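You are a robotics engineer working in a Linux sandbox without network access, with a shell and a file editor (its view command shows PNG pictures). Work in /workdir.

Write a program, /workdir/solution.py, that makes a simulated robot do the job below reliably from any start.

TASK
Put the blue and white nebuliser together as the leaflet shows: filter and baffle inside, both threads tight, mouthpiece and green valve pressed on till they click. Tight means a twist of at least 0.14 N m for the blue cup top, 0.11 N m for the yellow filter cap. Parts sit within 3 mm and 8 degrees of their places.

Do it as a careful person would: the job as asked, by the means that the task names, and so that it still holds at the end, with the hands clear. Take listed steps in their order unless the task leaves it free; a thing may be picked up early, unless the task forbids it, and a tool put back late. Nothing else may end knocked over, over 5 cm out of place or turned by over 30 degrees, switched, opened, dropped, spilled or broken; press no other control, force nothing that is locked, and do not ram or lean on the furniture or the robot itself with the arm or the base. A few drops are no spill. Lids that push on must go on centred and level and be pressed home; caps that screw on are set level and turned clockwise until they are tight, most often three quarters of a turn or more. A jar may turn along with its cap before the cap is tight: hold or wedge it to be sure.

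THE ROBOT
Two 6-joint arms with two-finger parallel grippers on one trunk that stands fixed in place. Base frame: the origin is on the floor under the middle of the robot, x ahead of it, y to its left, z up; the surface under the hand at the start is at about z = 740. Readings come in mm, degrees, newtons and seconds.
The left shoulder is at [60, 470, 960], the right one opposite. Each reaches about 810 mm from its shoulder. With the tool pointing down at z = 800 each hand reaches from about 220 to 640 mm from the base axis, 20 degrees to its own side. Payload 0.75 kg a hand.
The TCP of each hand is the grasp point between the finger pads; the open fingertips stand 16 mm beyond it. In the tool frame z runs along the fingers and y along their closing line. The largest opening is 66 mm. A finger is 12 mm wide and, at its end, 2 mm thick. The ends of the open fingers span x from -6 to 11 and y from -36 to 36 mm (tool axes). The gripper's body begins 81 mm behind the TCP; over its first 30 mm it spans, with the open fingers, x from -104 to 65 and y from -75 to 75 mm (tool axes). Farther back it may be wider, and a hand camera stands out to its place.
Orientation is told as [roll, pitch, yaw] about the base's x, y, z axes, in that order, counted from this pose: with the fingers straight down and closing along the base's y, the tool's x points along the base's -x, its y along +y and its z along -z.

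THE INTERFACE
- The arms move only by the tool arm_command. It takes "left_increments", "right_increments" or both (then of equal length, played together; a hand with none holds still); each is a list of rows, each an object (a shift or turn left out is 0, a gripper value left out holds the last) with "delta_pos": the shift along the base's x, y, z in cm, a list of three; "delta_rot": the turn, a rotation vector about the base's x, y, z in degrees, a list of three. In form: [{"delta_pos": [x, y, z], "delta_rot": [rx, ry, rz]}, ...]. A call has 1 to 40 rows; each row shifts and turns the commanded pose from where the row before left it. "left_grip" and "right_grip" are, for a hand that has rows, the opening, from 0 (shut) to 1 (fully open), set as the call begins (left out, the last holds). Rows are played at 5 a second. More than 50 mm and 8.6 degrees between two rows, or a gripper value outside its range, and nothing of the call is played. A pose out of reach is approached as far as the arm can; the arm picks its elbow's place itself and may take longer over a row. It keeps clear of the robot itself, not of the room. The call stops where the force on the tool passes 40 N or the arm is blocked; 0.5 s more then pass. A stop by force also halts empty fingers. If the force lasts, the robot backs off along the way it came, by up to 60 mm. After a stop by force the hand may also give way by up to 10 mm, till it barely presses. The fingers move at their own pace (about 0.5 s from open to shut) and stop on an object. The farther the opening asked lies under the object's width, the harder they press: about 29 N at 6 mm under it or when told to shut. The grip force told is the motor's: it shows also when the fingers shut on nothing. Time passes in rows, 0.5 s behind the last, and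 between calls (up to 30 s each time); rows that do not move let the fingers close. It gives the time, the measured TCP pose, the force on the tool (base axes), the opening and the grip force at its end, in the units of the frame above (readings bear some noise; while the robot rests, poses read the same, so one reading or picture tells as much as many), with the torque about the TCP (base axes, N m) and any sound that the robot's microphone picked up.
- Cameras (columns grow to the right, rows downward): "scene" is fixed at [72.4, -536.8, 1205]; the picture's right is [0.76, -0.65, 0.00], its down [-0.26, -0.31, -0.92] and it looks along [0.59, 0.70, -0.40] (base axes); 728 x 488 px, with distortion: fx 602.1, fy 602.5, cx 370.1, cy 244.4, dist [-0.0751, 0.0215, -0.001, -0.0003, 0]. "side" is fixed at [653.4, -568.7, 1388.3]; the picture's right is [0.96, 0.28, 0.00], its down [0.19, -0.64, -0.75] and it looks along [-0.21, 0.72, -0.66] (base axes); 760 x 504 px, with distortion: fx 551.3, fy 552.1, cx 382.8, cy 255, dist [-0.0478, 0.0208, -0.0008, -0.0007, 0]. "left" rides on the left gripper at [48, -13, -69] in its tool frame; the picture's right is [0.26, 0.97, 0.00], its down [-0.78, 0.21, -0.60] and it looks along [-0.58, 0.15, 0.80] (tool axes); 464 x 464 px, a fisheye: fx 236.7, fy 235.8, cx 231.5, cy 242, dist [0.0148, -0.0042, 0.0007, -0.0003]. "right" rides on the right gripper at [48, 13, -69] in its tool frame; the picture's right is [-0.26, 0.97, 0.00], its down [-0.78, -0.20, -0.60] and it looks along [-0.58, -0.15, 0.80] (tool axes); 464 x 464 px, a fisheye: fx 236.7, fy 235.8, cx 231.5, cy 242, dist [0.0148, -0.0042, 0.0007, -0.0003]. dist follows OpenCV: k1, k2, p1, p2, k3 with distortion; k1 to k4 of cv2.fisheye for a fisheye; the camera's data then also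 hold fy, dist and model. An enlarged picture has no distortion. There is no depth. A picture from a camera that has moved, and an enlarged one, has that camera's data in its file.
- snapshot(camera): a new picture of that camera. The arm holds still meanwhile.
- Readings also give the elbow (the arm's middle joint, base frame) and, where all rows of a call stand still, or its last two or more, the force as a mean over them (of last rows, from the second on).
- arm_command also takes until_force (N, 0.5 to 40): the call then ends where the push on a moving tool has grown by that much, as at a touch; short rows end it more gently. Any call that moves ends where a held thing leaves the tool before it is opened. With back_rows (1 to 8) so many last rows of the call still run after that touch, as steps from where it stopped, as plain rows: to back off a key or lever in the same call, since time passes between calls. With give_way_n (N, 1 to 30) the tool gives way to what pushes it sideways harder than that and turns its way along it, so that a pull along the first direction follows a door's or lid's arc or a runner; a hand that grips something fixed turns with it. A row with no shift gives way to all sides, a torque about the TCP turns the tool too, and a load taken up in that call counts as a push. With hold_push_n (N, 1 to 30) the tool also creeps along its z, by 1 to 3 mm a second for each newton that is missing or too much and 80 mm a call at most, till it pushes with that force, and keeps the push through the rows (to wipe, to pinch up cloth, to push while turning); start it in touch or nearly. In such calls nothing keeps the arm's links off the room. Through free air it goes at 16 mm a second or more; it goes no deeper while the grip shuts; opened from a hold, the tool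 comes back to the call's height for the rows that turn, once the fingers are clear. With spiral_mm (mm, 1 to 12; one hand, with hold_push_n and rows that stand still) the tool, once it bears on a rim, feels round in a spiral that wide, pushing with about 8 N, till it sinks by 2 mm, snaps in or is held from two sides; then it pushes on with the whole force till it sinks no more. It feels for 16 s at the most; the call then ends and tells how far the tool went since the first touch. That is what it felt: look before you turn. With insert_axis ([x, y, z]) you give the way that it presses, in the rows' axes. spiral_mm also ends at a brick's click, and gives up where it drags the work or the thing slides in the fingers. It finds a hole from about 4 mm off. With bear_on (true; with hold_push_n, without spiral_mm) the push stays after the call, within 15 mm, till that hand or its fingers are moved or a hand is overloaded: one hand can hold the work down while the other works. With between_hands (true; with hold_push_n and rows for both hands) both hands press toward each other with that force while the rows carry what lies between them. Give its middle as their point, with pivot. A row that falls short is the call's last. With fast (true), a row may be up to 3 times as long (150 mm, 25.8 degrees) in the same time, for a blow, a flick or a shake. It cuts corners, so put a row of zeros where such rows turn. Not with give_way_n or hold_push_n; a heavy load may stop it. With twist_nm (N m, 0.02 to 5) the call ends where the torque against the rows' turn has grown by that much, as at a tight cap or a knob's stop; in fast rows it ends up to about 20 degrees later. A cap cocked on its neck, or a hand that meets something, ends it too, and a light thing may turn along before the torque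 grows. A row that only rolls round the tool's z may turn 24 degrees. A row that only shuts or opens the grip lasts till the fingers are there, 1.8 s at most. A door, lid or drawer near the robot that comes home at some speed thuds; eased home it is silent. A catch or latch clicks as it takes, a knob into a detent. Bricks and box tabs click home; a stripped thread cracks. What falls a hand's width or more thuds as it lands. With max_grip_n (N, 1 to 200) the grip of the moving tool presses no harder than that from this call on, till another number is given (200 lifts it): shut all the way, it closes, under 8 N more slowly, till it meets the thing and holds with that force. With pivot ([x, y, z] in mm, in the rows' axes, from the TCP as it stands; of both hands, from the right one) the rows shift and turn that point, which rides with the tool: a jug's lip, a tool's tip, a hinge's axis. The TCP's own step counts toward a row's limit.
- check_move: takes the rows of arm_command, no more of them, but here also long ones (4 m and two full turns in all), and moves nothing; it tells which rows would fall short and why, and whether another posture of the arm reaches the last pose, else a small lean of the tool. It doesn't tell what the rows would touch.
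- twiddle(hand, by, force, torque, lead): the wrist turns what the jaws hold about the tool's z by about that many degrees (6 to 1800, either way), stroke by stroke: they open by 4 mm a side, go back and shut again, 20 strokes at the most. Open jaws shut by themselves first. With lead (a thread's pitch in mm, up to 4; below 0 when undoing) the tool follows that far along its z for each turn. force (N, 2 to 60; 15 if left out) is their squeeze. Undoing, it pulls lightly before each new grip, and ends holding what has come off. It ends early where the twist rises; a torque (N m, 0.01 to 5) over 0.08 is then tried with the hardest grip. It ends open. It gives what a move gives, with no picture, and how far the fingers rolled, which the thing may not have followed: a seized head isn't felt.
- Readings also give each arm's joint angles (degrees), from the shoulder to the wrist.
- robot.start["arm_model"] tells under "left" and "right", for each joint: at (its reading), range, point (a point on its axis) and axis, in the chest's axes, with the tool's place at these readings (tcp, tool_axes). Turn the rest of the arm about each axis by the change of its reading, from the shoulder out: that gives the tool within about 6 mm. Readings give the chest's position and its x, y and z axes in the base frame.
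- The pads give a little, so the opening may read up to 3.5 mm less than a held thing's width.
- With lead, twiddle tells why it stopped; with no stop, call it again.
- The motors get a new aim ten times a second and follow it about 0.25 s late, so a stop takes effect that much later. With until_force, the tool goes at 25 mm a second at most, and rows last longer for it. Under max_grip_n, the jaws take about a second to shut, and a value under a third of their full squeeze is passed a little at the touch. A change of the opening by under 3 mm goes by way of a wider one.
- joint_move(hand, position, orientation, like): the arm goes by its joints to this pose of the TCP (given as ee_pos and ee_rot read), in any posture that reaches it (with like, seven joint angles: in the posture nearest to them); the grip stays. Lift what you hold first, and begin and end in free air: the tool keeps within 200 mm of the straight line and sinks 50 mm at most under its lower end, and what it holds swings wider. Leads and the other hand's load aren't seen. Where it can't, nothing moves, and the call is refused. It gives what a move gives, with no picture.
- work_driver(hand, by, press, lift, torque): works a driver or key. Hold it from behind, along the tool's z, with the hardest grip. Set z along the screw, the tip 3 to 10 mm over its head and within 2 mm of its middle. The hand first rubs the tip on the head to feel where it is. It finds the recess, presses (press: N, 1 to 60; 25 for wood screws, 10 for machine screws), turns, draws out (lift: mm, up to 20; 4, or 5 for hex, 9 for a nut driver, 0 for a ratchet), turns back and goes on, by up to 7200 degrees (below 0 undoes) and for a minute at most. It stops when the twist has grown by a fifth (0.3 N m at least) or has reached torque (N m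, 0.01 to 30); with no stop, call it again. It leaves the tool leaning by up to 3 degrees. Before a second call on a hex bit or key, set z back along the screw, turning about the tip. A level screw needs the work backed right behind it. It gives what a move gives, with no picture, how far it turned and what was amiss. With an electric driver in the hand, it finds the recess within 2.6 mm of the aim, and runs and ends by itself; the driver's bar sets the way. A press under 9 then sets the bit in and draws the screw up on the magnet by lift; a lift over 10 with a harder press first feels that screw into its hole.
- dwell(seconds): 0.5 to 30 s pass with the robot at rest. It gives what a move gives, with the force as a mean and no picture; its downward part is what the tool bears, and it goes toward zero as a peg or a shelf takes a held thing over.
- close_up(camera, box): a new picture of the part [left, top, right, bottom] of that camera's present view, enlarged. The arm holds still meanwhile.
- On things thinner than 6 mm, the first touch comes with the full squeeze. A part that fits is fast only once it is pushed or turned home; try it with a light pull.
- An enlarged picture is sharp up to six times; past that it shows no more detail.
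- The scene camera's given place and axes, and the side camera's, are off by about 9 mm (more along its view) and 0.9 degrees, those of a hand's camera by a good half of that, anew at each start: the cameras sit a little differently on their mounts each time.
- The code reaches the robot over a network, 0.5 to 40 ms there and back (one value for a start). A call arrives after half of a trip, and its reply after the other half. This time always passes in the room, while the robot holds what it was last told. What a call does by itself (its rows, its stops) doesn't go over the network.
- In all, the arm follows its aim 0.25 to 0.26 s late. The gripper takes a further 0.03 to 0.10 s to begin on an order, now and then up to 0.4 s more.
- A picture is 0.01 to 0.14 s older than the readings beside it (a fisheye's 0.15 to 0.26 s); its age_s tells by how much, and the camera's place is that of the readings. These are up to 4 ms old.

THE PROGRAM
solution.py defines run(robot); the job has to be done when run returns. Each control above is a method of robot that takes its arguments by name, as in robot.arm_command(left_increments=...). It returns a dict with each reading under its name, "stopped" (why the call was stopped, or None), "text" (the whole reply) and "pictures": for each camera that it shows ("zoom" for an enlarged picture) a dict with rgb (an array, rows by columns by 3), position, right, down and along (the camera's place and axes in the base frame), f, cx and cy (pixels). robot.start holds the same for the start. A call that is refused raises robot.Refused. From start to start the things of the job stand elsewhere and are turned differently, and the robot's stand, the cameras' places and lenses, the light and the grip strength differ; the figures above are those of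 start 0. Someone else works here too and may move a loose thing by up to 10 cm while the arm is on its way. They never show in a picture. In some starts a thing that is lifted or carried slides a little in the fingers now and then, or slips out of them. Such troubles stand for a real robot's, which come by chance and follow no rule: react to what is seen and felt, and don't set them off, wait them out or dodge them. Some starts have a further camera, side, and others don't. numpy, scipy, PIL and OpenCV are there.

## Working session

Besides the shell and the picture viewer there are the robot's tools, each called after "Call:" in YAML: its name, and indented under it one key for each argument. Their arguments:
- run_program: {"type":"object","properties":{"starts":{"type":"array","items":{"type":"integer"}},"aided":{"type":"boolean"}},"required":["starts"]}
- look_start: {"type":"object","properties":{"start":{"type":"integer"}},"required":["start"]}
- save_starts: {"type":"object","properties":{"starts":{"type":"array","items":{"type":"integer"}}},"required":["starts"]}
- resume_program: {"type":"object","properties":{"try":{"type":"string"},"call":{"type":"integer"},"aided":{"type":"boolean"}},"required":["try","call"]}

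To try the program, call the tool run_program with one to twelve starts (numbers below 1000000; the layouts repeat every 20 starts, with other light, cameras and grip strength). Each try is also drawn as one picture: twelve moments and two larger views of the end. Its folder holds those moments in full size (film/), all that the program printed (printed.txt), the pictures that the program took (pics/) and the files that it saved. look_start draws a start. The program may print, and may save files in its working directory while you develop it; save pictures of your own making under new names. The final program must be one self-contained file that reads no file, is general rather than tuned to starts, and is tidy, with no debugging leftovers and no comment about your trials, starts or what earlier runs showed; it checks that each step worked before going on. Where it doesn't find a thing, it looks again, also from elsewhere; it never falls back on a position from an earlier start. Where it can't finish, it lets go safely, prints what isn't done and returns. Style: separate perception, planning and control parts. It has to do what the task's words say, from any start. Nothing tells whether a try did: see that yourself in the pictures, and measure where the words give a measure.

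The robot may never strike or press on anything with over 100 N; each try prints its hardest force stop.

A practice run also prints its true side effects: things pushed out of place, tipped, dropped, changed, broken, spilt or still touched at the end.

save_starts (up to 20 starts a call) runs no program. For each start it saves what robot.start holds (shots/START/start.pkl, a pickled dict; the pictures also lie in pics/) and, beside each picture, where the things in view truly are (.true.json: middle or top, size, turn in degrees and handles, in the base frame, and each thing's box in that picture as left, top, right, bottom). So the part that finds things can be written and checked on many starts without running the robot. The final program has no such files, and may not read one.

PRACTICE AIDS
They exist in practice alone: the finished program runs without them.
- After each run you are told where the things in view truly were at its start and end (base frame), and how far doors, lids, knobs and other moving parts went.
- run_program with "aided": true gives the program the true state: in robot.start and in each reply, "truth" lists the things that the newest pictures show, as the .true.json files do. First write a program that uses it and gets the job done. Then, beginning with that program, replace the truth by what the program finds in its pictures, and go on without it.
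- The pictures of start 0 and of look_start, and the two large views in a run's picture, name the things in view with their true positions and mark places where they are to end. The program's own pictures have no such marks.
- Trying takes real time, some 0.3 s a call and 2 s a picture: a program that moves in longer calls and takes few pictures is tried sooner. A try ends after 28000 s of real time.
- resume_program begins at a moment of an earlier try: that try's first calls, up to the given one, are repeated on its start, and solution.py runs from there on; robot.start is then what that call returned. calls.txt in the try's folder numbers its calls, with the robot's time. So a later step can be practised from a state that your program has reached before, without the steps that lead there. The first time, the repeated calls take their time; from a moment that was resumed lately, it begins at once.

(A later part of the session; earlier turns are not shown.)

```bash
cd /workdir; sed -n 1,420p dev/neb.py
```

```text
"""Puts the nebuliser together, step by step as its leaflet shows.

The hand cameras do all the seeing. Outlines of the known shapes are fitted to their pictures, which tells
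both where the things are and how far the hands really lie from their readings.
Lengths are in mm, angles in degrees, forces in N; poses are 4 x 4 matrices.
"""
from contextlib import contextmanager, suppress
from functools import partial
from itertools import product
from typing import NamedTuple

import cv2
import numpy as np
from scipy.spatial import ConvexHull
from scipy.spatial.transform import Rotation

CENTRE = np.zeros(3)
UP = np.array([0.0, 0.0, 1.0])
TOOL_DOWN = np.diag([-1.0, 1.0, -1.0])
TABLE = 740.0
TRAY_FLOOR = 4.0


class Trouble(Exception):
    """A step did not work out."""


def require(condition, complaint):
    if not condition:
        raise Trouble(complaint)


# ======================================================================================================
# Geometry
# ======================================================================================================

def unit(v):
    return v / (np.linalg.norm(v, axis=-1, keepdims=True) + 1e-12)


def turn(vector):
    """The rotation matrix of a rotation vector."""
    return cv2.Rodrigues(np.radians(np.array(vector, float)))[0]


def turn_vector(matrix):
    return Rotation.from_matrix(matrix).as_rotvec(degrees=True)


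def frame(rotation=np.eye(3), origin=(0, 0, 0)):
    pose = np.eye(4)
    pose[:3, :3], pose[:3, 3] = rotation, origin
    return pose


def frame_of_axes(axes, origin):
    u, _, v = np.linalg.svd(np.array(axes, float).T)
    return frame(u @ v, origin)


def shift(x=0.0, y=0.0, z=0.0):
    return frame(origin=(x, y, z))


def upright(origin, yaw=0.0):
    return frame(turn(yaw * UP), origin)


def yaw_of(pose):
    """How far the y axis of a pose is turned about the vertical."""
    return np.degrees(np.arctan2(-pose[0, 1], pose[1, 1]))


def wrapped(angle):
    return (angle + 180) % 360 - 180


def inverse(pose):
    return frame(pose[:3, :3].T, -pose[:3, :3].T @ pose[:3, 3])


def carry(pose, points):
    return np.asarray(points, float) @ pose[:3, :3].T + pose[:3, 3]


def nudge(change):
    """The pose of a shift and a rotation vector."""
    return frame(turn(change[3:6]), change[:3])


def gap(start, end):
    """Shift and rotation vector from one pose to another, in the axes that both are given in."""
    return np.r_[end[:3, 3] - start[:3, 3], turn_vector(end[:3, :3] @ start[:3, :3].T)]


def distance(start, end):
    return np.linalg.norm(end[:3, 3] - start[:3, 3])


def between(start, end, share):
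    step = share * gap(start, end)
    return frame(turn(step[3:]) @ start[:3, :3], start[:3, 3] + step[:3])


# ======================================================================================================
# Perception: the shapes of things
# ======================================================================================================

# How a thing differs from what lies behind it, as (brighter, redder than blue, greener).
CONTRAST = {'any': (0, 0, 0), 'white': (1, -0.2, 0), 'dark': (-1, 0, 0), 'blue': (0, -1, 0),
            'yellow': (0, 0.7, 0.7), 'orange': (0, 1, -0.3), 'green': (0, 0, 1), 'clear': (0.2, -0.8, 1)}

# The columns of a table of edge points.
POINT, TANGENT, NORMAL, KEY, LENGTH = slice(0, 3), slice(3, 6), slice(6, 9), slice(9, 12), 12


def contrast(colour):
    return unit(np.array(CONTRAST[colour], float))


def edge_table(points, tangent, normal, key, length):
    edges = np.empty((len(points), 13))
    edges[:, POINT], edges[:, TANGENT], edges[:, NORMAL] = points, tangent, normal
    edges[:, KEY], edges[:, LENGTH] = key, length
    return edges


def perimeter(core, radius):
    """Samples round a rectangle with rounded corners: centre, outward way, straight length and arc."""
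    count = int(np.clip(0.9 * radius, 7, 16))
    corners = np.array([(1, 1), (-1, 1), (-1, -1), (1, -1), (1, 1)]) * core
    rows = []
    for quarter, (here, following) in enumerate(zip(corners, corners[1:])):
        for angle in (quarter + (np.arange(count) + 0.5) / count) * np.pi / 2:
            rows.append([*here, 0, np.cos(angle), np.sin(angle), 0, 0, np.pi / 2 / count])
        length, angle = np.linalg.norm(following - here), (quarter + 1) * np.pi / 2
        steps = int(np.ceil(length / 4))
        for step in range(steps):
            centre = here + (step + 0.5) / steps * (following - here)
            rows.append([*centre, 0, np.cos(angle), np.sin(angle), 0, length / steps, 0])
    rows = np.array(rows)
    return rows[:, :3], rows[:, 3:6], rows[:, 6], rows[:, 7]


class Lathe:
    """A profile of (radius, height, sharpness of the crease) swept round an axis or a rectangular core."""

    def __init__(self, profile, colour, at=(0, 0, 0), core=(0, 0)):
        self.r, self.z, self.crease = np.array(profile, float).T
        self.at, self.core, self.key = np.array(at, float), np.array(core, float), contrast(colour)
        self.normal = unit(np.c_[np.diff(self.z), -np.diff(self.r)])
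        self.centre, self.out, self.straight, self.arc = perimeter(self.core, self.r.max())
        self.hulls = [np.r_[self.ring(i), self.ring(i + 1)] for i in np.flatnonzero(self.normal[:, 0] > 0.01)]
        self.bottom = self.z.min() - 0.5
        section = np.zeros((int(10 * np.ptp(self.z)) + 12, int(10 * self.r.max()) + 8), np.uint8)
        corners = np.c_[np.where(self.r > 0, 10 * self.r, -5), 10 * (self.z - self.bottom)]
        cv2.fillPoly(section, [np.round(corners).astype(np.int32)], 1)
        self.section = cv2.erode(section, np.ones((5, 5), np.uint8))

    def ring(self, i):
        return self.at + self.centre + self.r[i] * self.out + self.z[i] * UP

    def contains(self, points):
        points = points - self.at
        beyond = np.maximum(np.abs(points[..., :2]) - self.core, 0)
        row = np.clip(10 * (points[..., 2] - self.bottom), 0, self.section.shape[0] - 1)
        column = np.minimum(10 * np.hypot(beyond[..., 0], beyond[..., 1]), self.section.shape[1] - 1)
        return self.section[row.astype(int), column.astype(int)] > 0

    def edges(self, eye):
        return [*self.rims(eye - self.at), *self.flanks(eye - self.at)]

    def rims(self, eye):
        reach = ((eye - self.centre) * self.out).sum(1)
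        facing = [nr * (reach - self.r[i]) + nz * (eye[2] - self.z[i]) > 0
                  for i, (nr, nz) in enumerate(self.normal)]
        for i in range(1, len(self.r) - 1):
            below, above = self.normal[i - 1], self.normal[i]
            convex = below[0] * above[1] > below[1] * above[0]
            normal = (below + above)[0] * self.out + (below + above)[1] * UP
            length = self.straight + self.r[i] * self.arc
            for chosen, key, weight in (((facing[i - 1] != facing[i]) & convex, self.key, 1),
                                        (facing[i - 1] & facing[i], 0, self.crease[i])):
                if weight and chosen.any():
                    yield edge_table(self.ring(i), np.cross(UP, self.out), normal, key, weight * length)[chosen]

    def flanks(self, eye):
        for signs in [(1, 1), (1, -1), (-1, 1), (-1, -1)] if self.core.any() else [(0, 0)]:
            axis = np.r_[self.core * signs, 0]
            x, y, height = eye - axis
            for i in np.flatnonzero(self.normal[:, 0] > 0.05):
                nr, nz = self.normal[i]
                cosine = (self.r[i] - nz * (height - self.z[i]) / nr) / (np.hypot(x, y) + 1e-9)
                if abs(cosine) >= 1:
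                    continue
                dr, dz = self.r[i + 1] - self.r[i], self.z[i + 1] - self.z[i]
                count = int(np.ceil(np.hypot(dr, dz) / 1.5))
                share = (np.arange(count) + 0.5) / count
                for angle in np.arctan2(y, x) + np.arccos(cosine) * np.array([1, -1]):
                    out = np.array([np.cos(angle), np.sin(angle), 0])
                    if (out[:2] * signs >= 0).all():
                        points = np.outer(self.r[i] + share * dr, out) + np.outer(self.z[i] + share * dz, UP)
                        yield edge_table(self.at + axis + points, unit(dr * out + dz * UP), nr * out + nz * UP,
                                         self.key, np.hypot(dr, dz) / count)


class Border:
    """A closed line where a colour ends: inside it (side 1), outside it (side -1) or, on a wall, below it."""
    hulls = ()

    def __init__(self, radius, at, colour, side=1, core=(0, 0), wall=False):
        centre, out, straight, arc = perimeter(np.array(core, float), radius)
        self.facing = out if wall else UP
        self.table = edge_table(centre + radius * out + at, np.cross(UP, out), UP if wall else side * out,
                                contrast(colour), straight + radius * arc)

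    def contains(self, points):
        return False

    def edges(self, eye):
        return [self.table[(unit(eye - self.table[:, POINT]) * self.facing).sum(1) > 0.2]]


class Block:
    """The convex hull of some corners; keep picks the points of its outline that are real edges."""

    def __init__(self, corners, colour, keep=None):
        self.corners, self.key, self.keep = np.array(corners, float), contrast(colour), keep
        hull = ConvexHull(self.corners)
        self.planes = hull.equations
        self.sides = [(*(set(hull.simplices[f]) & set(hull.simplices[g])), f, g)
                      for f, neighbours in enumerate(hull.neighbors) for g in neighbours if f < g]
        self.hulls = [np.concatenate([np.linspace(*self.corners[[a, b]], 5) for a, b, _, _ in self.sides])]

    def contains(self, points):
        return (points @ self.planes[:, :3].T + self.planes[:, 3]).max(-1) < -0.25

    def edges(self, eye):
        facing = self.planes[:, :3] @ eye + self.planes[:, 3] > 0
        tables = []
        for a, b, f, g in self.sides:
            if facing[f] != facing[g]:
                along = self.corners[b] - self.corners[a]
                count = int(np.ceil(np.linalg.norm(along)))
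                points = self.corners[a] + np.outer((np.arange(count) + 0.5) / count, along)
                table = edge_table(points, unit(along), self.planes[f, :3] + self.planes[g, :3], self.key,
                                   np.linalg.norm(along) / count)
                tables.append(table[self.keep(points)] if self.keep else table)
        return tables


class Shape:
    """Pieces that make up one rigid thing, with the origin in the middle of its foot."""

    def __init__(self, *pieces):
        self.pieces = pieces
        self.hulls = [hull for piece in pieces for hull in piece.hulls]
        self.bounds = np.percentile(np.concatenate(self.hulls), (0, 100), axis=0)
        size = np.linalg.norm(self.bounds[1] - self.bounds[0])
        self.depths = 0.6 * 1.15 ** np.arange(np.log(size / 0.6) / np.log(1.15))

    def hit(self, origins, ways, pieces):
        points = origins[:, None] + ways[:, None] * self.depths[:, None]
        inside = np.zeros(points.shape[:2], bool)
        for piece in pieces:
            inside |= piece.contains(points)
        return inside.any(1)

    def edges(self, eye):
        """The edges that show from eye. One with the thing itself behind it has no known contrast."""
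        tables = [np.zeros((0, 13))]
        for piece in self.pieces:
            edges = np.concatenate([tables[0], *piece.edges(eye)])
            edges = edges[~self.hit(edges[:, POINT], unit(eye - edges[:, POINT]), self.pieces)]
            sight = unit(edges[:, POINT] - eye)
            edges[:, NORMAL] = unit(edges[:, NORMAL] - sight * (edges[:, NORMAL] * sight).sum(1, keepdims=True))
            alike = [other for other in self.pieces if other.hulls and piece.hulls and (other.key == piece.key).all()]
            inner = self.hit(edges[:, POINT] + 0.4 * edges[:, NORMAL], sight, alike) & edges[:, KEY].any(1)
            edges[inner, KEY] = 0
            edges[inner, LENGTH] *= 0.5
            tables.append(edges)
        return np.concatenate(tables)


def spout_pieces():
    sections = [(-8, 23, 10, 9), (-22, 24, 10.3, 8), (-39, 26.5, 12.6, 6), (-47, 27.5, 12.5, 5)]
    angle = np.linspace(0, 2 * np.pi, 16, endpoint=False)
    ovals = [np.c_[wide * np.cos(angle), np.full(16, y), z + high * np.sin(angle)] for y, z, wide, high in sections]
    joins = [y for y, *_ in sections[:-1]]
    return [Block(np.r_[a, b], 'white', lambda points: abs(points[:, 1:2] - joins).min(1) > 0.1)
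            for a, b in zip(ovals, ovals[1:])]


def finger_shape(side):
    """A finger in the tool's axes, with its tip on the plane y = 0."""
    tip = [(9.5, 0, 15), (-0.5, 0, 15), (9.35, 1.8, 15), (0.2, 1.8, 15),
           (19.5, 5.5, -41), (-20.7, 5.5, -41), (20.2, 26.5, -41), (1.5, 21, -41)]
    knuckle = [(x, y, z) for z, xs, ys in ((-38, (-21, 21), (6, 28)), (-52, (-26, 30), (7, 45)),
                                           (-70, (-26, 31), (7, 45))) for x in xs for y in ys]
    return Shape(Block(np.array(tip) * (1, side, 1), 'dark', lambda points: points[:, 2] > -25),
                 Block(np.array(knuckle) * (1, side, 1), 'dark', lambda points: np.zeros(len(points), bool)))


# The compressor's axes: x runs to the filter's end, y from the button's side to the back.
DECK = 62.0
HALF_DEPTH = 57.5
SOCKET_AT = np.array([50.0, 8.0, 0.0])
HOLDER_AT = np.array([-38.0, 8.0, 0.0])
SOCKET = [(8.7, 62, 0), (11.9, 62, 0), (11.9, 71.7, 0), (10.7, 73, 0), (8.7, 73, 1), (8.7, 62, 0)]
HOUSING = [(0, 0, 0), (22.2, 0, 0), (23.4, 0.8, 0), (23.4, 13, 0), (23, 13.1, 0), (23, 60.2, 1), (21.8, 62, 0),
           (0, 62, 0)]
PROFILES = {
    'filter': ('white', [(0, 0, 0), (6.9, 0, 0), (8, 1.1, 0), (8, 22.8, 0.5), (6.9, 24, 0), (0, 24, 0)]),
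    'cap': ('yellow', [(0, 23, 0), (13, 23, 0), (13, 0, 0), (15.2, 0, 0), (15.9, 0.7, 0), (15.9, 23.7, 0.5),
                       (14.1, 27, 0.5), (0, 27, 0)]),
    'cup': ('clear', [(0, 0, 0), (12.5, 0, 0), (13.4, 1, 0), (13.4, 19, 0), (20.4, 27.5, 0), (20.4, 51.8, 0.5),
                      (17.4, 51.8, 0), (17.2, 61.1, 0), (16.4, 62, 0), (15.5, 62, 0.5), (15.5, 27, 0), (0, 27, 0)]),
    'baffle': ('orange', [(0, 0, 0), (7.3, 0, 0), (7.3, 19.6, 0), (10.4, 22.1, 0), (10.4, 23.9, 0), (4.9, 28, 0),
                          (4.9, 48.7, 0.3), (4, 50, 0.3), (0, 50, 0)]),
    'top': ('blue', [(6.8, 26, 0), (18, 11, 0), (18, 0, 0), (21.4, 0, 0), (22.4, 0.8, 0), (22.4, 12.8, 0.3),
                     (20.5, 17.3, 0), (17.2, 20.5, 0), (12.4, 24.3, 0), (12.5, 28, 0.5), (9.4, 28, 0),
                     (9.4, 38.8, 0.3), (8.4, 40, 0), (6.8, 40, 1), (6.8, 26, 0)]),
    'mouthpiece': ('white', [(0, 0, 0), (12.3, 0, 0), (13, 0.6, 0), (13, 33.5, 0.5), (7, 34, 0), (7, 41.8, 0.3),
                             (5.9, 43, 0), (0, 43, 0)]),
    'valve': ('green', [(0, 0, 0), (10.4, 0, 0), (10.9, 0.5, 0), (10.9, 14.4, 0.5), (9.5, 16, 0.5), (0, 16, 0)]),
}

# Every thing has a round piece, by which it is sought.
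ROUND = {name: Shape(Lathe(profile, colour)) for name, (colour, profile) in PROFILES.items()}
SHAPES = dict(ROUND)
SHAPES['mouthpiece'] = Shape(*ROUND['mouthpiece'].pieces, *spout_pieces())
SHAPES['compressor'] = Shape(Lathe(HOUSING, 'any', core=(62, 34.5)), Lathe(SOCKET, 'blue', SOCKET_AT),
                             Border(18.3, HOLDER_AT + DECK * UP, 'blue'),
                             Border(15.6, HOLDER_AT + DECK * UP, 'blue', side=-1),
                             Border(23.4, 13.1 * UP, 'blue', core=(62, 34.5), wall=True))
ROUND['compressor'] = Shape(Lathe(SOCKET, 'blue'))
FINGERS = {side: finger_shape(side) for side in (1, -1)}


# ======================================================================================================
# Perception: outlines in pictures
# ======================================================================================================

class View:
    """A fisheye picture from a hand camera."""

    def __init__(self, picture):
        self.rgb = picture['rgb']
        self.height, self.width = self.rgb.shape[:2]
        self.focal = np.array([picture['f'], picture['fy']])
        self.centre = np.array([picture['cx'], picture['cy']])
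        self.distortion = picture['dist']
        self.per_degree = np.radians(picture['f'])
        red, green, blue = cv2.split(np.log(cv2.GaussianBlur(self.rgb.astype(np.float32), (0, 0), 0.7) + 12))
        self.tone = cv2.merge([(red + green + blue) / 3, red - blue, green - (red + blue) / 2])
        rows, columns = np.mgrid[:self.height, :self.width]
        self.free = np.zeros((self.height, self.width), bool)
        self.free[3:-3, 3:-3] = (np.hypot(columns - self.centre[0], rows - self.centre[1])
                                 < 1.05 * self.focal[0])[3:-3, 3:-3]

    def project(self, points):
        radius = np.hypot(points[..., 0], points[..., 1]) + 1e-9
        angle = np.arctan2(radius, points[..., 2])
        square, (k1, k2, k3, k4) = angle * angle, self.distortion
        scale = angle * (1 + square * (k1 + square * (k2 + square * (k3 + square * k4)))) / radius
        return points[..., :2] * scale[..., None] * self.focal + self.centre

    def sample(self, pixels):
        return cv2.remap(self.tone, pixels.astype(np.float32), None, cv2.INTER_LINEAR,
                         borderMode=cv2.BORDER_REPLICATE)

    def within(self, pixels, mask):
        whole = np.clip(np.round(pixels), 0, (self.width - 1, self.height - 1)).astype(int)
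        return mask[whole[..., 1], whole[..., 0]]

    def cover(self, shape, pose, margin=2):
        """The pixels that a shape at this pose in the camera's frame hides."""
        mask = np.zeros((self.height, self.width), np.uint8)
        for hull in shape.hulls:
            points = carry(pose, hull)
            points = points[points[:, 2] > 3]
            if len(points) > 2:
                cv2.fillConvexPoly(mask, cv2.convexHull(np.round(self.project(points)).astype(np.int32)), 1)
        return cv2.dilate(mask, cv2.getStructuringElement(cv2.MORPH_ELLIPSE, (2 * margin + 1,) * 2)) > 0


class Outline:
    """The edges of one shape, matched against the edges in one view."""

    def __init__(self, view, shape, mask, farthest=30, above=-np.inf, shaded=False):
        self.view, self.shape, self.mask, self.farthest = view, shape, mask, farthest
        self.above, self.shaded = above, shaded
        self.shown = self.score = 0.0

    def lay(self, pose):
        """Lays the shape into the picture, at a pose in the camera's frame."""
        edges = self.shape.edges(inverse(pose)[:3, 3])
        edges = edges[edges[:, POINT][:, 2] > self.above]
        if self.shaded:
            edges[(edges[:, KEY] == contrast('white')).all(1), KEY] = 0
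        pixels = self.view.project(carry(pose, edges[:, POINT]))
        whole = edges[:, LENGTH].sum()
        shown = self.view.within(pixels, self.mask)
        self.edges, self.pixels = edges[shown], pixels[shown]
        self.shown = self.edges[:, LENGTH].sum() / (whole + 1e-9)
        points = self.edges[:, POINT]
        slope = np.stack([self.view.project(carry(pose, points + step)) - self.pixels
                          for step in 0.01 * np.eye(3)], -1) / 0.01
        along = np.einsum('nij,nj->ni', slope, self.edges[:, TANGENT])
        across = unit(along[:, ::-1] * (1, -1))
        outward = np.einsum('ni,nij,nj->n', across, slope, self.edges[:, NORMAL])
        self.across = across * np.where(outward < 0, -1, 1)[:, None]
        self.length = self.edges[:, LENGTH] * np.linalg.norm(along, axis=1)
        pull = np.einsum('ni,nij->nj', self.across, slope)
        self.jacobian = np.c_[pull, np.radians(np.cross(points, pull))]

    def search(self, reach):
        """Finds the likeliest edges of the picture, up to reach pixels across each edge point."""
        self.found = self.strength = np.zeros((len(self.edges), 1))
        if not len(self.edges):
```

```bash
cd /workdir; sed -n 420,900p dev/neb.py
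```

```text
        if not len(self.edges):
            return
        steps = np.arange(-np.ceil(reach) - 4, np.ceil(reach) + 5)
        line = self.pixels[:, None] + self.across[:, None] * steps[:, None]
        aside = 1.5 * (self.across[:, ::-1] * (-1, 1))[:, None]
        left, middle, right = (self.view.sample(line + k * aside) for k in (-1, 0, 1))
        tone = (left + middle + right) / 3
        change = tone[:, :-2] - tone[:, 2:]
        size, keys = np.linalg.norm(change * (1, 1, 1.5), axis=2), self.edges[:, KEY]
        size = np.where(keys.any(1)[:, None], np.minimum(size, 2 * (change * keys[:, None]).sum(2)), size)
        before, here, after = size[:, :-2], size[:, 1:-1], size[:, 2:]
        peak = (here > before) & (here >= after) & self.view.within(line[:, 2:-2], self.mask)
        slant = np.linalg.norm((left - right)[:, 2:-2], axis=2)
        strength = peak * np.maximum(here - 0.8 * slant - 0.012, 0)
        place = steps[2:-2] + np.clip(0.5 * (before - after) / np.minimum(before - 2 * here + after, -1e-6), -0.5, 0.5)
        best = np.argsort(-strength, axis=1)[:, :5]
        strength, self.found = np.take_along_axis(strength, best, 1), np.take_along_axis(place, best, 1)
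        self.strength = strength / (strength + 0.06)

    def match(self, pose, blur):
        """The normal equations that draw the pose onto the found edges within about blur pixels."""
        moved = (self.across * (self.view.project(carry(pose, self.edges[:, POINT])) - self.pixels)).sum(1)
        miss = self.found - moved[:, None]
        likely = self.strength ** 2 * np.exp(-0.5 * (miss / blur) ** 2)
        total = likely.sum(1)
        self.trust = total / (total + 0.04)
        self.score = self.trust @ self.length / (self.length.sum() + 1e-9)
        weighted = self.jacobian.T * self.trust * self.length / (25 * blur ** 2)
        return weighted @ self.jacobian, weighted @ ((likely * miss).sum(1) / (total + 1e-12))


def align(outlines, place, mean, covariance):
    """Updates a Gaussian estimate so that the outlines, at the poses place(estimate), meet the picture."""
    estimate, posterior = mean.copy(), covariance
    poses = place(mean)
    links = np.zeros((len(outlines), 6, len(mean)))
    for k in np.flatnonzero(np.diag(covariance)):
        for link, pose, other in zip(links, poses, place(mean + 0.01 * (np.arange(len(mean)) == k))):
            if not np.array_equal(pose, other):
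                link[:, k] = gap(np.eye(4), inverse(pose) @ other) / 0.01
    reaches = []
    for outline, link, pose in zip(outlines, links, poses):
        outline.lay(pose)
        doubt = ((outline.jacobian @ link @ covariance @ link.T) * outline.jacobian).sum(1)
        reaches.append(np.clip(2.5 * np.sqrt(doubt.max(initial=0)), 3, outline.farthest))
    stages = 2 + int(np.log(max(reaches, default=3) / 2) / np.log(2.2))
    for stage in range(stages):
        narrowed = [min(reach, 2 * 2.2 ** (stages - 1 - stage)) for reach in reaches]
        for outline, pose, reach in zip(outlines, place(estimate), narrowed):
            outline.lay(pose)
            outline.search(reach)
        for share in (0.5, 0.42, 0.35, 0.3, 0.25, 0.2):
            information, pull = np.zeros_like(covariance), np.zeros_like(mean)
            for outline, link, pose, reach in zip(outlines, links, place(estimate), narrowed):
                matrix, vector = outline.match(pose, max(share * reach, 0.6))
                information += link.T @ matrix @ link
                pull += link.T @ vector
            posterior = np.linalg.solve(np.eye(len(mean)) + covariance @ information, covariance)
            estimate += 1.3 * (mean + posterior @ (pull + information @ (estimate - mean)) - estimate)
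    for outline, pose in zip(outlines, place(estimate)):
        outline.match(pose, 0.8)
    return estimate, (posterior + posterior.T) / 2


def edge_contrast(view, mask, edges, to_camera, offsets):
    """For each offset of the edges, how much of them shows the contrast that they should have."""
    edges = edges[edges[:, KEY].any(1)]
    edges = edges[::len(edges) // 60 + 1]
    if not len(edges):
        return np.zeros(len(offsets))
    points = offsets[:, None] + edges[:, POINT]
    inner, outer = (view.project(carry(to_camera, points + way * edges[:, NORMAL])) for way in (-2.2, 2.2))
    change = ((view.sample(inner) - view.sample(outer)) * edges[:, KEY]).sum(2)
    weight = (view.within(inner, mask) & view.within(outer, mask)) * edges[:, LENGTH]
    return (weight * change / (abs(change) + 0.15)).sum(1) / (weight.sum(1) + 0.3 * edges[:, LENGTH].sum())


def scan(view, mask, camera, shape, centre, radius, count=8):
    """The likeliest places of a round, upright shape, level with centre and within radius of it."""
    cell, grid = 48.0, np.arange(-22.5, 24, 3)
    offsets = np.array([(x, y, 0) for x in grid for y in grid])
    spread = cell * np.arange(-np.round(radius / cell), np.round(radius / cell) + 1)
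    places, scores = [np.zeros((0, 3))], [np.zeros(0)]
    for middle in (centre + (x, y, 0) for x in spread for y in spread if np.hypot(x, y) < radius + cell / 2):
        seen_at = carry(inverse(camera), middle)
        if seen_at[2] > 0.4 * np.linalg.norm(seen_at):
            places.append(middle + offsets)
            scores.append(edge_contrast(view, mask, shape.edges(camera[:3, 3] - middle), inverse(camera), places[-1]))
    places, scores, best = np.concatenate(places), np.concatenate(scores), []
    while len(best) < count and scores.max(initial=0) > max(0.08, 0.4 * best[0][0] if best else 0):
        best.append((scores.max(), places[scores.argmax()]))
        scores = scores * (np.linalg.norm(places - best[-1][1], axis=1) > 15)
    return [place for _, place in best]


def sweep(view, mask, camera, shape, pivot, anchor):
    """The likeliest upright pose of a shape whose point anchor lies at pivot."""
    def merit(pose):
        outline = Outline(view, shape, mask)
        outline.lay(inverse(camera) @ pose)
        outline.search(5)
        outline.match(inverse(camera) @ pose, 3)
        return outline.score * np.sqrt(outline.shown)

    return max((upright(pivot, yaw) @ frame(origin=-anchor) for yaw in range(0, 360, 8)), key=merit)


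def finger_poses(opening):
    return [(FINGERS[side], shift(y=side * opening / 2)) for side in (1, -1)]


def fit_mount(views, told):
    """Where a camera really sits on its hand, from (view, opening) pairs that show the fingers."""
    fingers = [(view, *finger) for view, opening in views for finger in finger_poses(opening)]
    outlines = [Outline(view, shape, view.free) for view, shape, _ in fingers]
    change, _ = align(outlines, lambda x: [inverse(told @ nudge(x)) @ pose for *_, pose in fingers],
                      np.zeros(6), np.diag(np.square([4, 4, 6, 0.4, 0.4, 0.4])))
    return told @ nudge(change), min(outline.score for outline in outlines)


# ======================================================================================================
# Perception: where the hands and the things are
# ======================================================================================================

# Standard deviations. An arm: six joint offsets, a shift of its base, and what is left at one posture.
ARM_DOUBT = (1.0, 0.7, 0.7, 2.5, 2.5, 2.5, 3, 3, 3, 0, 0, 0, 0, 0, 0)
ARM_DRIFT = (0.02, 0.02, 0.02, 0.05, 0.05, 0.05, 0.15, 0.15, 0.15, 0.5, 0.5, 0.5, 0.15, 0.15, 0.15)
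# A thing: shift and turn in the axes of what carries it, at first and from one picture to the next.
STANDING, STANDING_DRIFT = (40, 40, 1.2, 0, 0, 15), (0.3, 0.3, 0, 0, 0, 0.15)
HELD, HELD_DRIFT = (1.2, 0.5, 0.8, 1.2, 1.2, 1.0), (1.0, 0.15, 1.0, 1.5, 1.5, 1.5)
MOUNTED = (0.5, 0.5, 0.7, 1.0, 1.0, 3.0)

SUNK = {'filter': 15, 'cup': 24, 'baffle': 38}   # what lies lower than this is hidden once the part is mounted
LEAST_SCORE = dict.fromkeys(SHAPES, 0.62) | {'cup': 0.48, 'mouthpiece': 0.52}   # the share of an outline to be met
SURE_SCORE = 0.75


def standing(name, pose):
    """The pose of a thing that stands upright about there, on the table or in a tray."""
    return upright((*pose[:2, 3], TABLE if name == 'compressor' else TABLE + TRAY_FLOOR), yaw_of(pose))


class World:
    """One Gaussian estimate of the errors of both arms and the poses of all things.

    A thing stands on its own (parent None), is mounted on another thing, or is held by an arm.
    """

    def __init__(self, sides):
        self.slots, size = {}, 0
        for name in (*sides, *SHAPES):
            self.slots[name] = slice(size, size + len(ARM_DOUBT if name in sides else STANDING))
            size = self.slots[name].stop
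        self.mean, self.covariance = np.zeros(size), np.zeros((size, size))
        self.parent, self.base = {}, {}
        for side in sides:
            self.loosen(side, ARM_DOUBT)

    def loosen(self, name, doubt):
        self.covariance[self.slots[name], self.slots[name]] += np.diag(np.square(doubt))

    def clear(self, slots):
        self.mean[slots] = self.covariance[slots] = self.covariance[:, slots] = 0

    def put(self, name, pose, parent=None):
        self.parent[name] = parent
        self.base[name] = inverse(self.pose(parent)) @ pose
        self.clear(self.slots[name])
        self.loosen(name, HELD if isinstance(parent, Arm) else MOUNTED if parent else STANDING)

    def forget(self, name):
        self.parent.pop(name, None)
        self.clear(self.slots[name])

    @contextmanager
    def supposing(self):
        """Whatever is noted meanwhile is taken back afterwards."""
        before = self.mean.copy(), self.covariance.copy(), dict(self.parent), dict(self.base)
        yield
        self.mean, self.covariance, self.parent, self.base = before

    def hand(self, arm, joints, estimate=None):
        """The true pose of the tool at these joint readings."""
        error = (self.mean if estimate is None else estimate)[self.slots[arm.side]]
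        return shift(*error[6:9]) @ arm.chain.pose(joints + error[:6]) @ nudge(error[9:])

    def joints(self, arm, pose, near):
        """The joint readings at which the tool truly has this pose."""
        error = self.mean[self.slots[arm.side]]
        return arm.chain.solve(shift(*-error[6:9]) @ pose @ inverse(nudge(error[9:])), near + error[:6]) - error[:6]

    def pose(self, thing, estimate=None):
        if thing is None:
            return np.eye(4)
        if isinstance(thing, Arm):
            return self.hand(thing, thing.joints, estimate)
        change, base = (self.mean if estimate is None else estimate)[self.slots[thing]], self.base[thing]
        on_parent = frame(turn(change[3:]) @ base[:3, :3], base[:3, 3] + change[:3])
        return self.pose(self.parent[thing], estimate) @ on_parent

    def hold(self, arm, name):
        """The pose of a thing in the axes of a tool."""
        return inverse(arm.pose) @ self.pose(name)

    def held(self, arm):
        return next((name for name, parent in self.parent.items() if parent is arm), None)

    def root(self, name):
        while isinstance(self.parent.get(name), str):
            name = self.parent[name]
        return name

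    def under_compressor(self, place):
        if 'compressor' not in self.parent:
            return False
        return SHAPES['compressor'].pieces[0].contains(carry(inverse(self.pose('compressor')), place))


class Sight:
    """What one picture from a hand camera tells about the world."""

    def __init__(self, world, arm, view):
        self.world, self.arm, self.view = world, arm, view
        self.seen = {}      # the things that show, with their scores
        self.free = view.free.copy()
        for shape, pose in finger_poses(arm.opening):
            self.free &= ~view.cover(shape, inverse(arm.mount) @ pose, 3)
        slots = world.slots[arm.side]
        world.clear(slice(slots.stop - 6, slots.stop))
        world.loosen(arm.side, ARM_DRIFT)
        for name, parent in world.parent.items():
            if parent in (None, arm):
                world.loosen(name, HELD_DRIFT if parent else STANDING_DRIFT)

    def camera(self, estimate=None):
        return self.world.pose(self.arm, estimate) @ self.arm.mount

    def without(self, names):
        """The pixels that no finger and none of these things covers."""
        mask, to_camera = self.free.copy(), inverse(self.camera())
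        for name in names:
            mask &= ~self.view.cover(SHAPES[name], to_camera @ self.world.pose(name))
        return mask

    def nearness(self, name):
        """Orders things so that one can hide only those before it."""
        world, root = self.world, self.world.root(name)
        level = world.pose(name)[2, 3] if root != name else 0
        return world.parent[root] is self.arm, -np.linalg.norm(gap(self.camera(), world.pose(root))[:2]), level

    def trial(self, names, farthest):
        """Fits these things without taking the result over."""
        world, outlines = self.world, {}
        order = sorted(world.parent, key=self.nearness)
        for name in names:
            parent = world.parent[name]
            outlines[name] = Outline(self.view, SHAPES[name], self.without(order[order.index(name) + 1:]), farthest,
                                     SUNK.get(name, -1) if isinstance(parent, str) else -1, shaded=bool(parent))

        def place(estimate):
            to_camera = inverse(self.camera(estimate))
            return [to_camera @ world.pose(name, estimate) for name in names]

        return outlines, *align(list(outlines.values()), place, world.mean, world.covariance)

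    def fit(self, names, farthest=30):
        """Takes over the fit of those among the things that show about where they are expected."""
        while names:
            outlines, mean, covariance = self.trial(names, farthest)
            kept = [name for name in names if outlines[name].shown > 0.15 and outlines[name].score > LEAST_SCORE[name]]
            if kept == names:
                self.world.mean, self.world.covariance = mean, covariance
                self.seen.update((name, outlines[name].score) for name in names)
                break
            names = kept

    def fit_best(self, name, poses, parent=None):
        """Fits a thing from each of these poses on, and takes the best fit over if it is a good one."""
        best, best_merit = None, 0
        with self.world.supposing():
            for pose in poses:
                self.world.put(name, pose, parent)
                outline = self.trial([name], 8)[0][name]
                merit = outline.score * (1 if parent else np.sqrt(outline.shown))
                if outline.shown > 0.3 and outline.score > LEAST_SCORE[name] and merit > best_merit:
                    best, best_merit = pose, merit
                    if outline.score > SURE_SCORE:
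                        break
        if best is not None:
            self.world.put(name, best, parent)
            self.fit([name], 8)

    def seek_twisted(self, name):
        """Looks for a part that has turned about its own axis."""
        pose, twists = self.world.pose(name), sorted(range(-40, 41, 10), key=abs)
        self.fit_best(name, (pose @ upright(CENTRE, twist) for twist in twists), self.world.parent[name])

    def seek_in_hand(self, name):
        """Looks for a held part that has slid or swung between the fingers."""
        slides = sorted(product(range(-6, 7, 3), range(-6, 7, 3), (-8, 0, 8)), key=np.linalg.norm)
        tool, hold = self.arm.pose, self.world.hold(self.arm, name)
        self.fit_best(name, (tool @ shift(x, 0, z + 10) @ frame(turn((0, swing, 0))) @ shift(z=-10) @ hold
                             for x, z, swing in slides), self.arm)

    def seek(self, name, radius):
        """Looks for a loose thing within radius of where it was last, or of the middle of the picture."""
        world, camera = self.world, self.camera()
        centre = standing(name, world.pose(name) if name in world.parent else camera @ shift(z=270))[:3, 3]
        shape, anchor = ROUND[name], SOCKET_AT if name == 'compressor' else np.zeros(3)
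        if world.parent.get('cap') == name:
            shape, anchor = ROUND['cap'], carry(inverse(world.pose(name)), world.pose('cap')[:3, 3])
        mask = self.without(other for other in self.seen if world.root(other) != name)
        places = [place for place in scan(self.view, mask, camera, shape, centre + anchor[2] * UP, radius)
                  if name == 'compressor' or not world.under_compressor(place)]
        self.fit_best(name, (upright(place) if SHAPES[name] is shape else
                             sweep(self.view, mask, camera, SHAPES[name], place, anchor) for place in places))
        self.fit([other for other in world.parent if other not in self.seen and world.root(other) == name])

    def update(self, wanted, radius):
        """Fits all known things, and seeks what is held or wanted where that fails; tells which things show."""
        world, held = self.world, self.world.held(self.arm)
        self.fit(list(world.parent))
        for name in dict.fromkeys(map(world.root, wanted)):
            if name not in self.seen:
                self.seek(name, radius)
        if 'mouthpiece' in {held, *wanted} & set(world.parent) and self.seen.get('mouthpiece', 0) < SURE_SCORE:
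            self.seek_twisted('mouthpiece')
        if held and held not in self.seen:
            self.seek_in_hand(held)
        return self.seen


# ======================================================================================================
# Control
# ======================================================================================================

MOVING_JOINTS = [0, 1, 3, 4, 5, 6]
ROLL = 5                                                # the one among them that rolls the tool
PLAY = np.array([0.13, 0.88, 0.3, 0.2, 0.25, 0.2])      # how far each joint trails its aim through friction
SAG = np.array([0, -0.85, -1.0, 0, 0.35, 0])            # how far its aim lies off under the arm's weight
RUN_UP = np.array([0.4, 0.5, 0.6, 0, -1.1, 0])          # a short way down, on which each of these joints slides
STIFFNESS = np.array([1.1, 4.7, 4.0, 1.7, 1.7, 1.7])    # N m a degree
FULL_OPENING = 66.0
PITCH = 2.0


class Stopped(Trouble):
    """The robot ended a move early."""


class Chain:
    """The kinematics of one arm."""

    def __init__(self, model, chest):
        self.zero = np.array(model['at'])[MOVING_JOINTS]
        self.limits = np.array(model['range'])[MOVING_JOINTS]
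        self.points = carry(chest, model['point'])[MOVING_JOINTS]
        self.axes = unit(np.array(model['axis'])[MOVING_JOINTS] @ chest[:3, :3].T)
        self.tool = chest @ frame_of_axes(model['tool_axes'], model['tcp'])

    def links(self, joints):
        links = [np.eye(4)]
        for point, axis, angle in zip(self.points, self.axes, joints - self.zero):
            rotation = turn(axis * angle)
            links.append(links[-1] @ frame(rotation, point - rotation @ point))
        return links

    def pose(self, joints):
        return self.links(joints)[-1] @ self.tool

    def jacobian(self, joints, point):
        """How a point that rides with the tool shifts and turns for a degree of each joint."""
        links = self.links(joints)
        axes = np.array([link[:3, :3] @ axis for link, axis in zip(links, self.axes)])
        points = np.array([carry(link, on_axis) for link, on_axis in zip(links, self.points)])
        return np.vstack([np.radians(np.cross(axes, point - points).T), axes.T])

    def nearest(self, goal, near):
        joints = np.array(near, float)
        for _ in range(40):
            pose = self.pose(joints)
            jacobian = self.jacobian(joints, pose[:3, 3])
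            step = np.linalg.solve(jacobian.T @ jacobian + 1e-4 * np.eye(6), jacobian.T @ gap(pose, goal))
            joints += step * min(1, 12 / (abs(step).max() + 1e-9))
            if abs(step).max() < 1e-3:
                break
        return joints

    def solve(self, goal, near):
        joints = self.nearest(goal, near)
        inside = (joints > self.limits[:, 0] + 1) & (joints < self.limits[:, 1] - 1)
        if abs(gap(self.pose(joints), goal)).max() > 0.2 or not inside[:ROLL].all():
            raise Trouble('a pose is out of reach')
        return joints


class Arm:
    """Moves one hand to true poses, making up for the friction of its joints."""

    def __init__(self, robot, side, world):
        self.robot, self.side, self.world = robot, side, world
        self.sign = 1 if side == 'left' else -1
        self.clockwise = -self.sign * np.eye(6)[ROLL]
        start = robot.start
        self.chain = Chain(start['arm_model'][side], frame_of_axes(start['chest axes'], start['chest position']))
        self.shoulder = self.chain.points[1]
        self.snaps = 0
        self.note(start)
        self.sag = SAG.copy()
        self.lose_aim()
        picture = start['pictures'][side]
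        camera = frame_of_axes([picture[axis] for axis in ('right', 'down', 'along')], picture['position'])
        self.mount = inverse(self.chain.pose(self.joints)) @ camera

    def note(self, reply):
        side = self.side
        rotation = Rotation.from_euler('xyz', reply[side + '_ee_rot'], degrees=True).as_matrix() @ TOOL_DOWN
        self.joints = self.chain.nearest(frame(rotation, reply[side + '_ee_pos']),
                                         np.array(reply[side + '_joint angles'])[MOVING_JOINTS])
        self.opening = reply[side + '_gripper_width']
        self.force = np.array(reply[side + '_wrist_force'])
        self.torque = np.array(reply[side + '_torque'])
        self.reply = reply
        self.snaps += 'snap' in reply.get('heard', '')

    @property
    def pose(self):
        return self.world.pose(self)

    def holds(self, width):
        return abs(self.opening + 1.5 - width) < 2.7      # the pads give a little

    def lose_aim(self):
        """Notes that the robot has set the motors' aim by itself."""
        self.aim, self.aim_known = self.joints + self.sag, False

    def renew_aim(self):
        """In free air, gives the motors an aim that is known exactly."""
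        self.aim = self.joints + self.sag
        pose = self.chain.pose(self.aim)
        angles = Rotation.from_matrix(pose[:3, :3] @ TOOL_DOWN).as_euler('xyz', degrees=True)
        self.note(self.robot.joint_move(hand=self.side, position=pose[:3, 3].tolist(), orientation=angles.tolist(),
                                        like=np.insert(self.aim, 2, 0).tolist()))
        self.aim_known = True

    def send(self, aims, rests=0, opening=None, **options):
        """Plays rows that lead the motors through these joint aims, and then some that stand still."""
        if opening is not None:
            options[self.side + '_grip'] = float(min(opening / FULL_OPENING, 1))
        rows = []
        for aim in aims:
            step = self.chain.jacobian(aim, self.chain.pose(aim)[:3, 3]) @ (aim - self.aim)
            count = int(max(np.linalg.norm(step[:3]) / 44, np.linalg.norm(step[3:]) / 8)) + 1
            poses = [self.chain.pose(joints) for joints in np.linspace(self.aim, aim, count + 1)]
            rows += [{'delta_pos': (step[:3] / 10).tolist(), 'delta_rot': step[3:].tolist()}
                     for step in map(gap, poses, poses[1:])]
            self.aim = aim
        rows += rests * [{}]
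        for first in range(0, len(rows), 40):
            self.note(self.robot.arm_command(**{self.side + '_increments': rows[first:first + 40]}, **options))
            if self.reply['stopped']:
                self.lose_aim()
                raise Stopped(f'the {self.side} hand was stopped: {self.reply["stopped"]}')

    def aims(self, path):
        """The aims that draw the joints through these readings in spite of their friction."""
        previous, aims = self.joints, []
        lead = self.aim - self.sag - previous
        moving = abs(np.array(path) - previous).max(0) > 0.12
        for joints in path:
            step = joints - previous
            before, lead = lead, np.where(moving & (abs(step) > 0.01), np.sign(step) * PLAY, lead)
            if (abs(lead - before) > 0.8 * PLAY).any():
                aims.append(previous + self.sag + lead)
            aims.append(joints + self.sag + lead)
            previous = joints
        return aims

    def follow(self, path, learning=1.0, opening=None):
        """Goes through these joint readings; joints that slid at the end tell how far they sag."""
        run = np.zeros(6)
```

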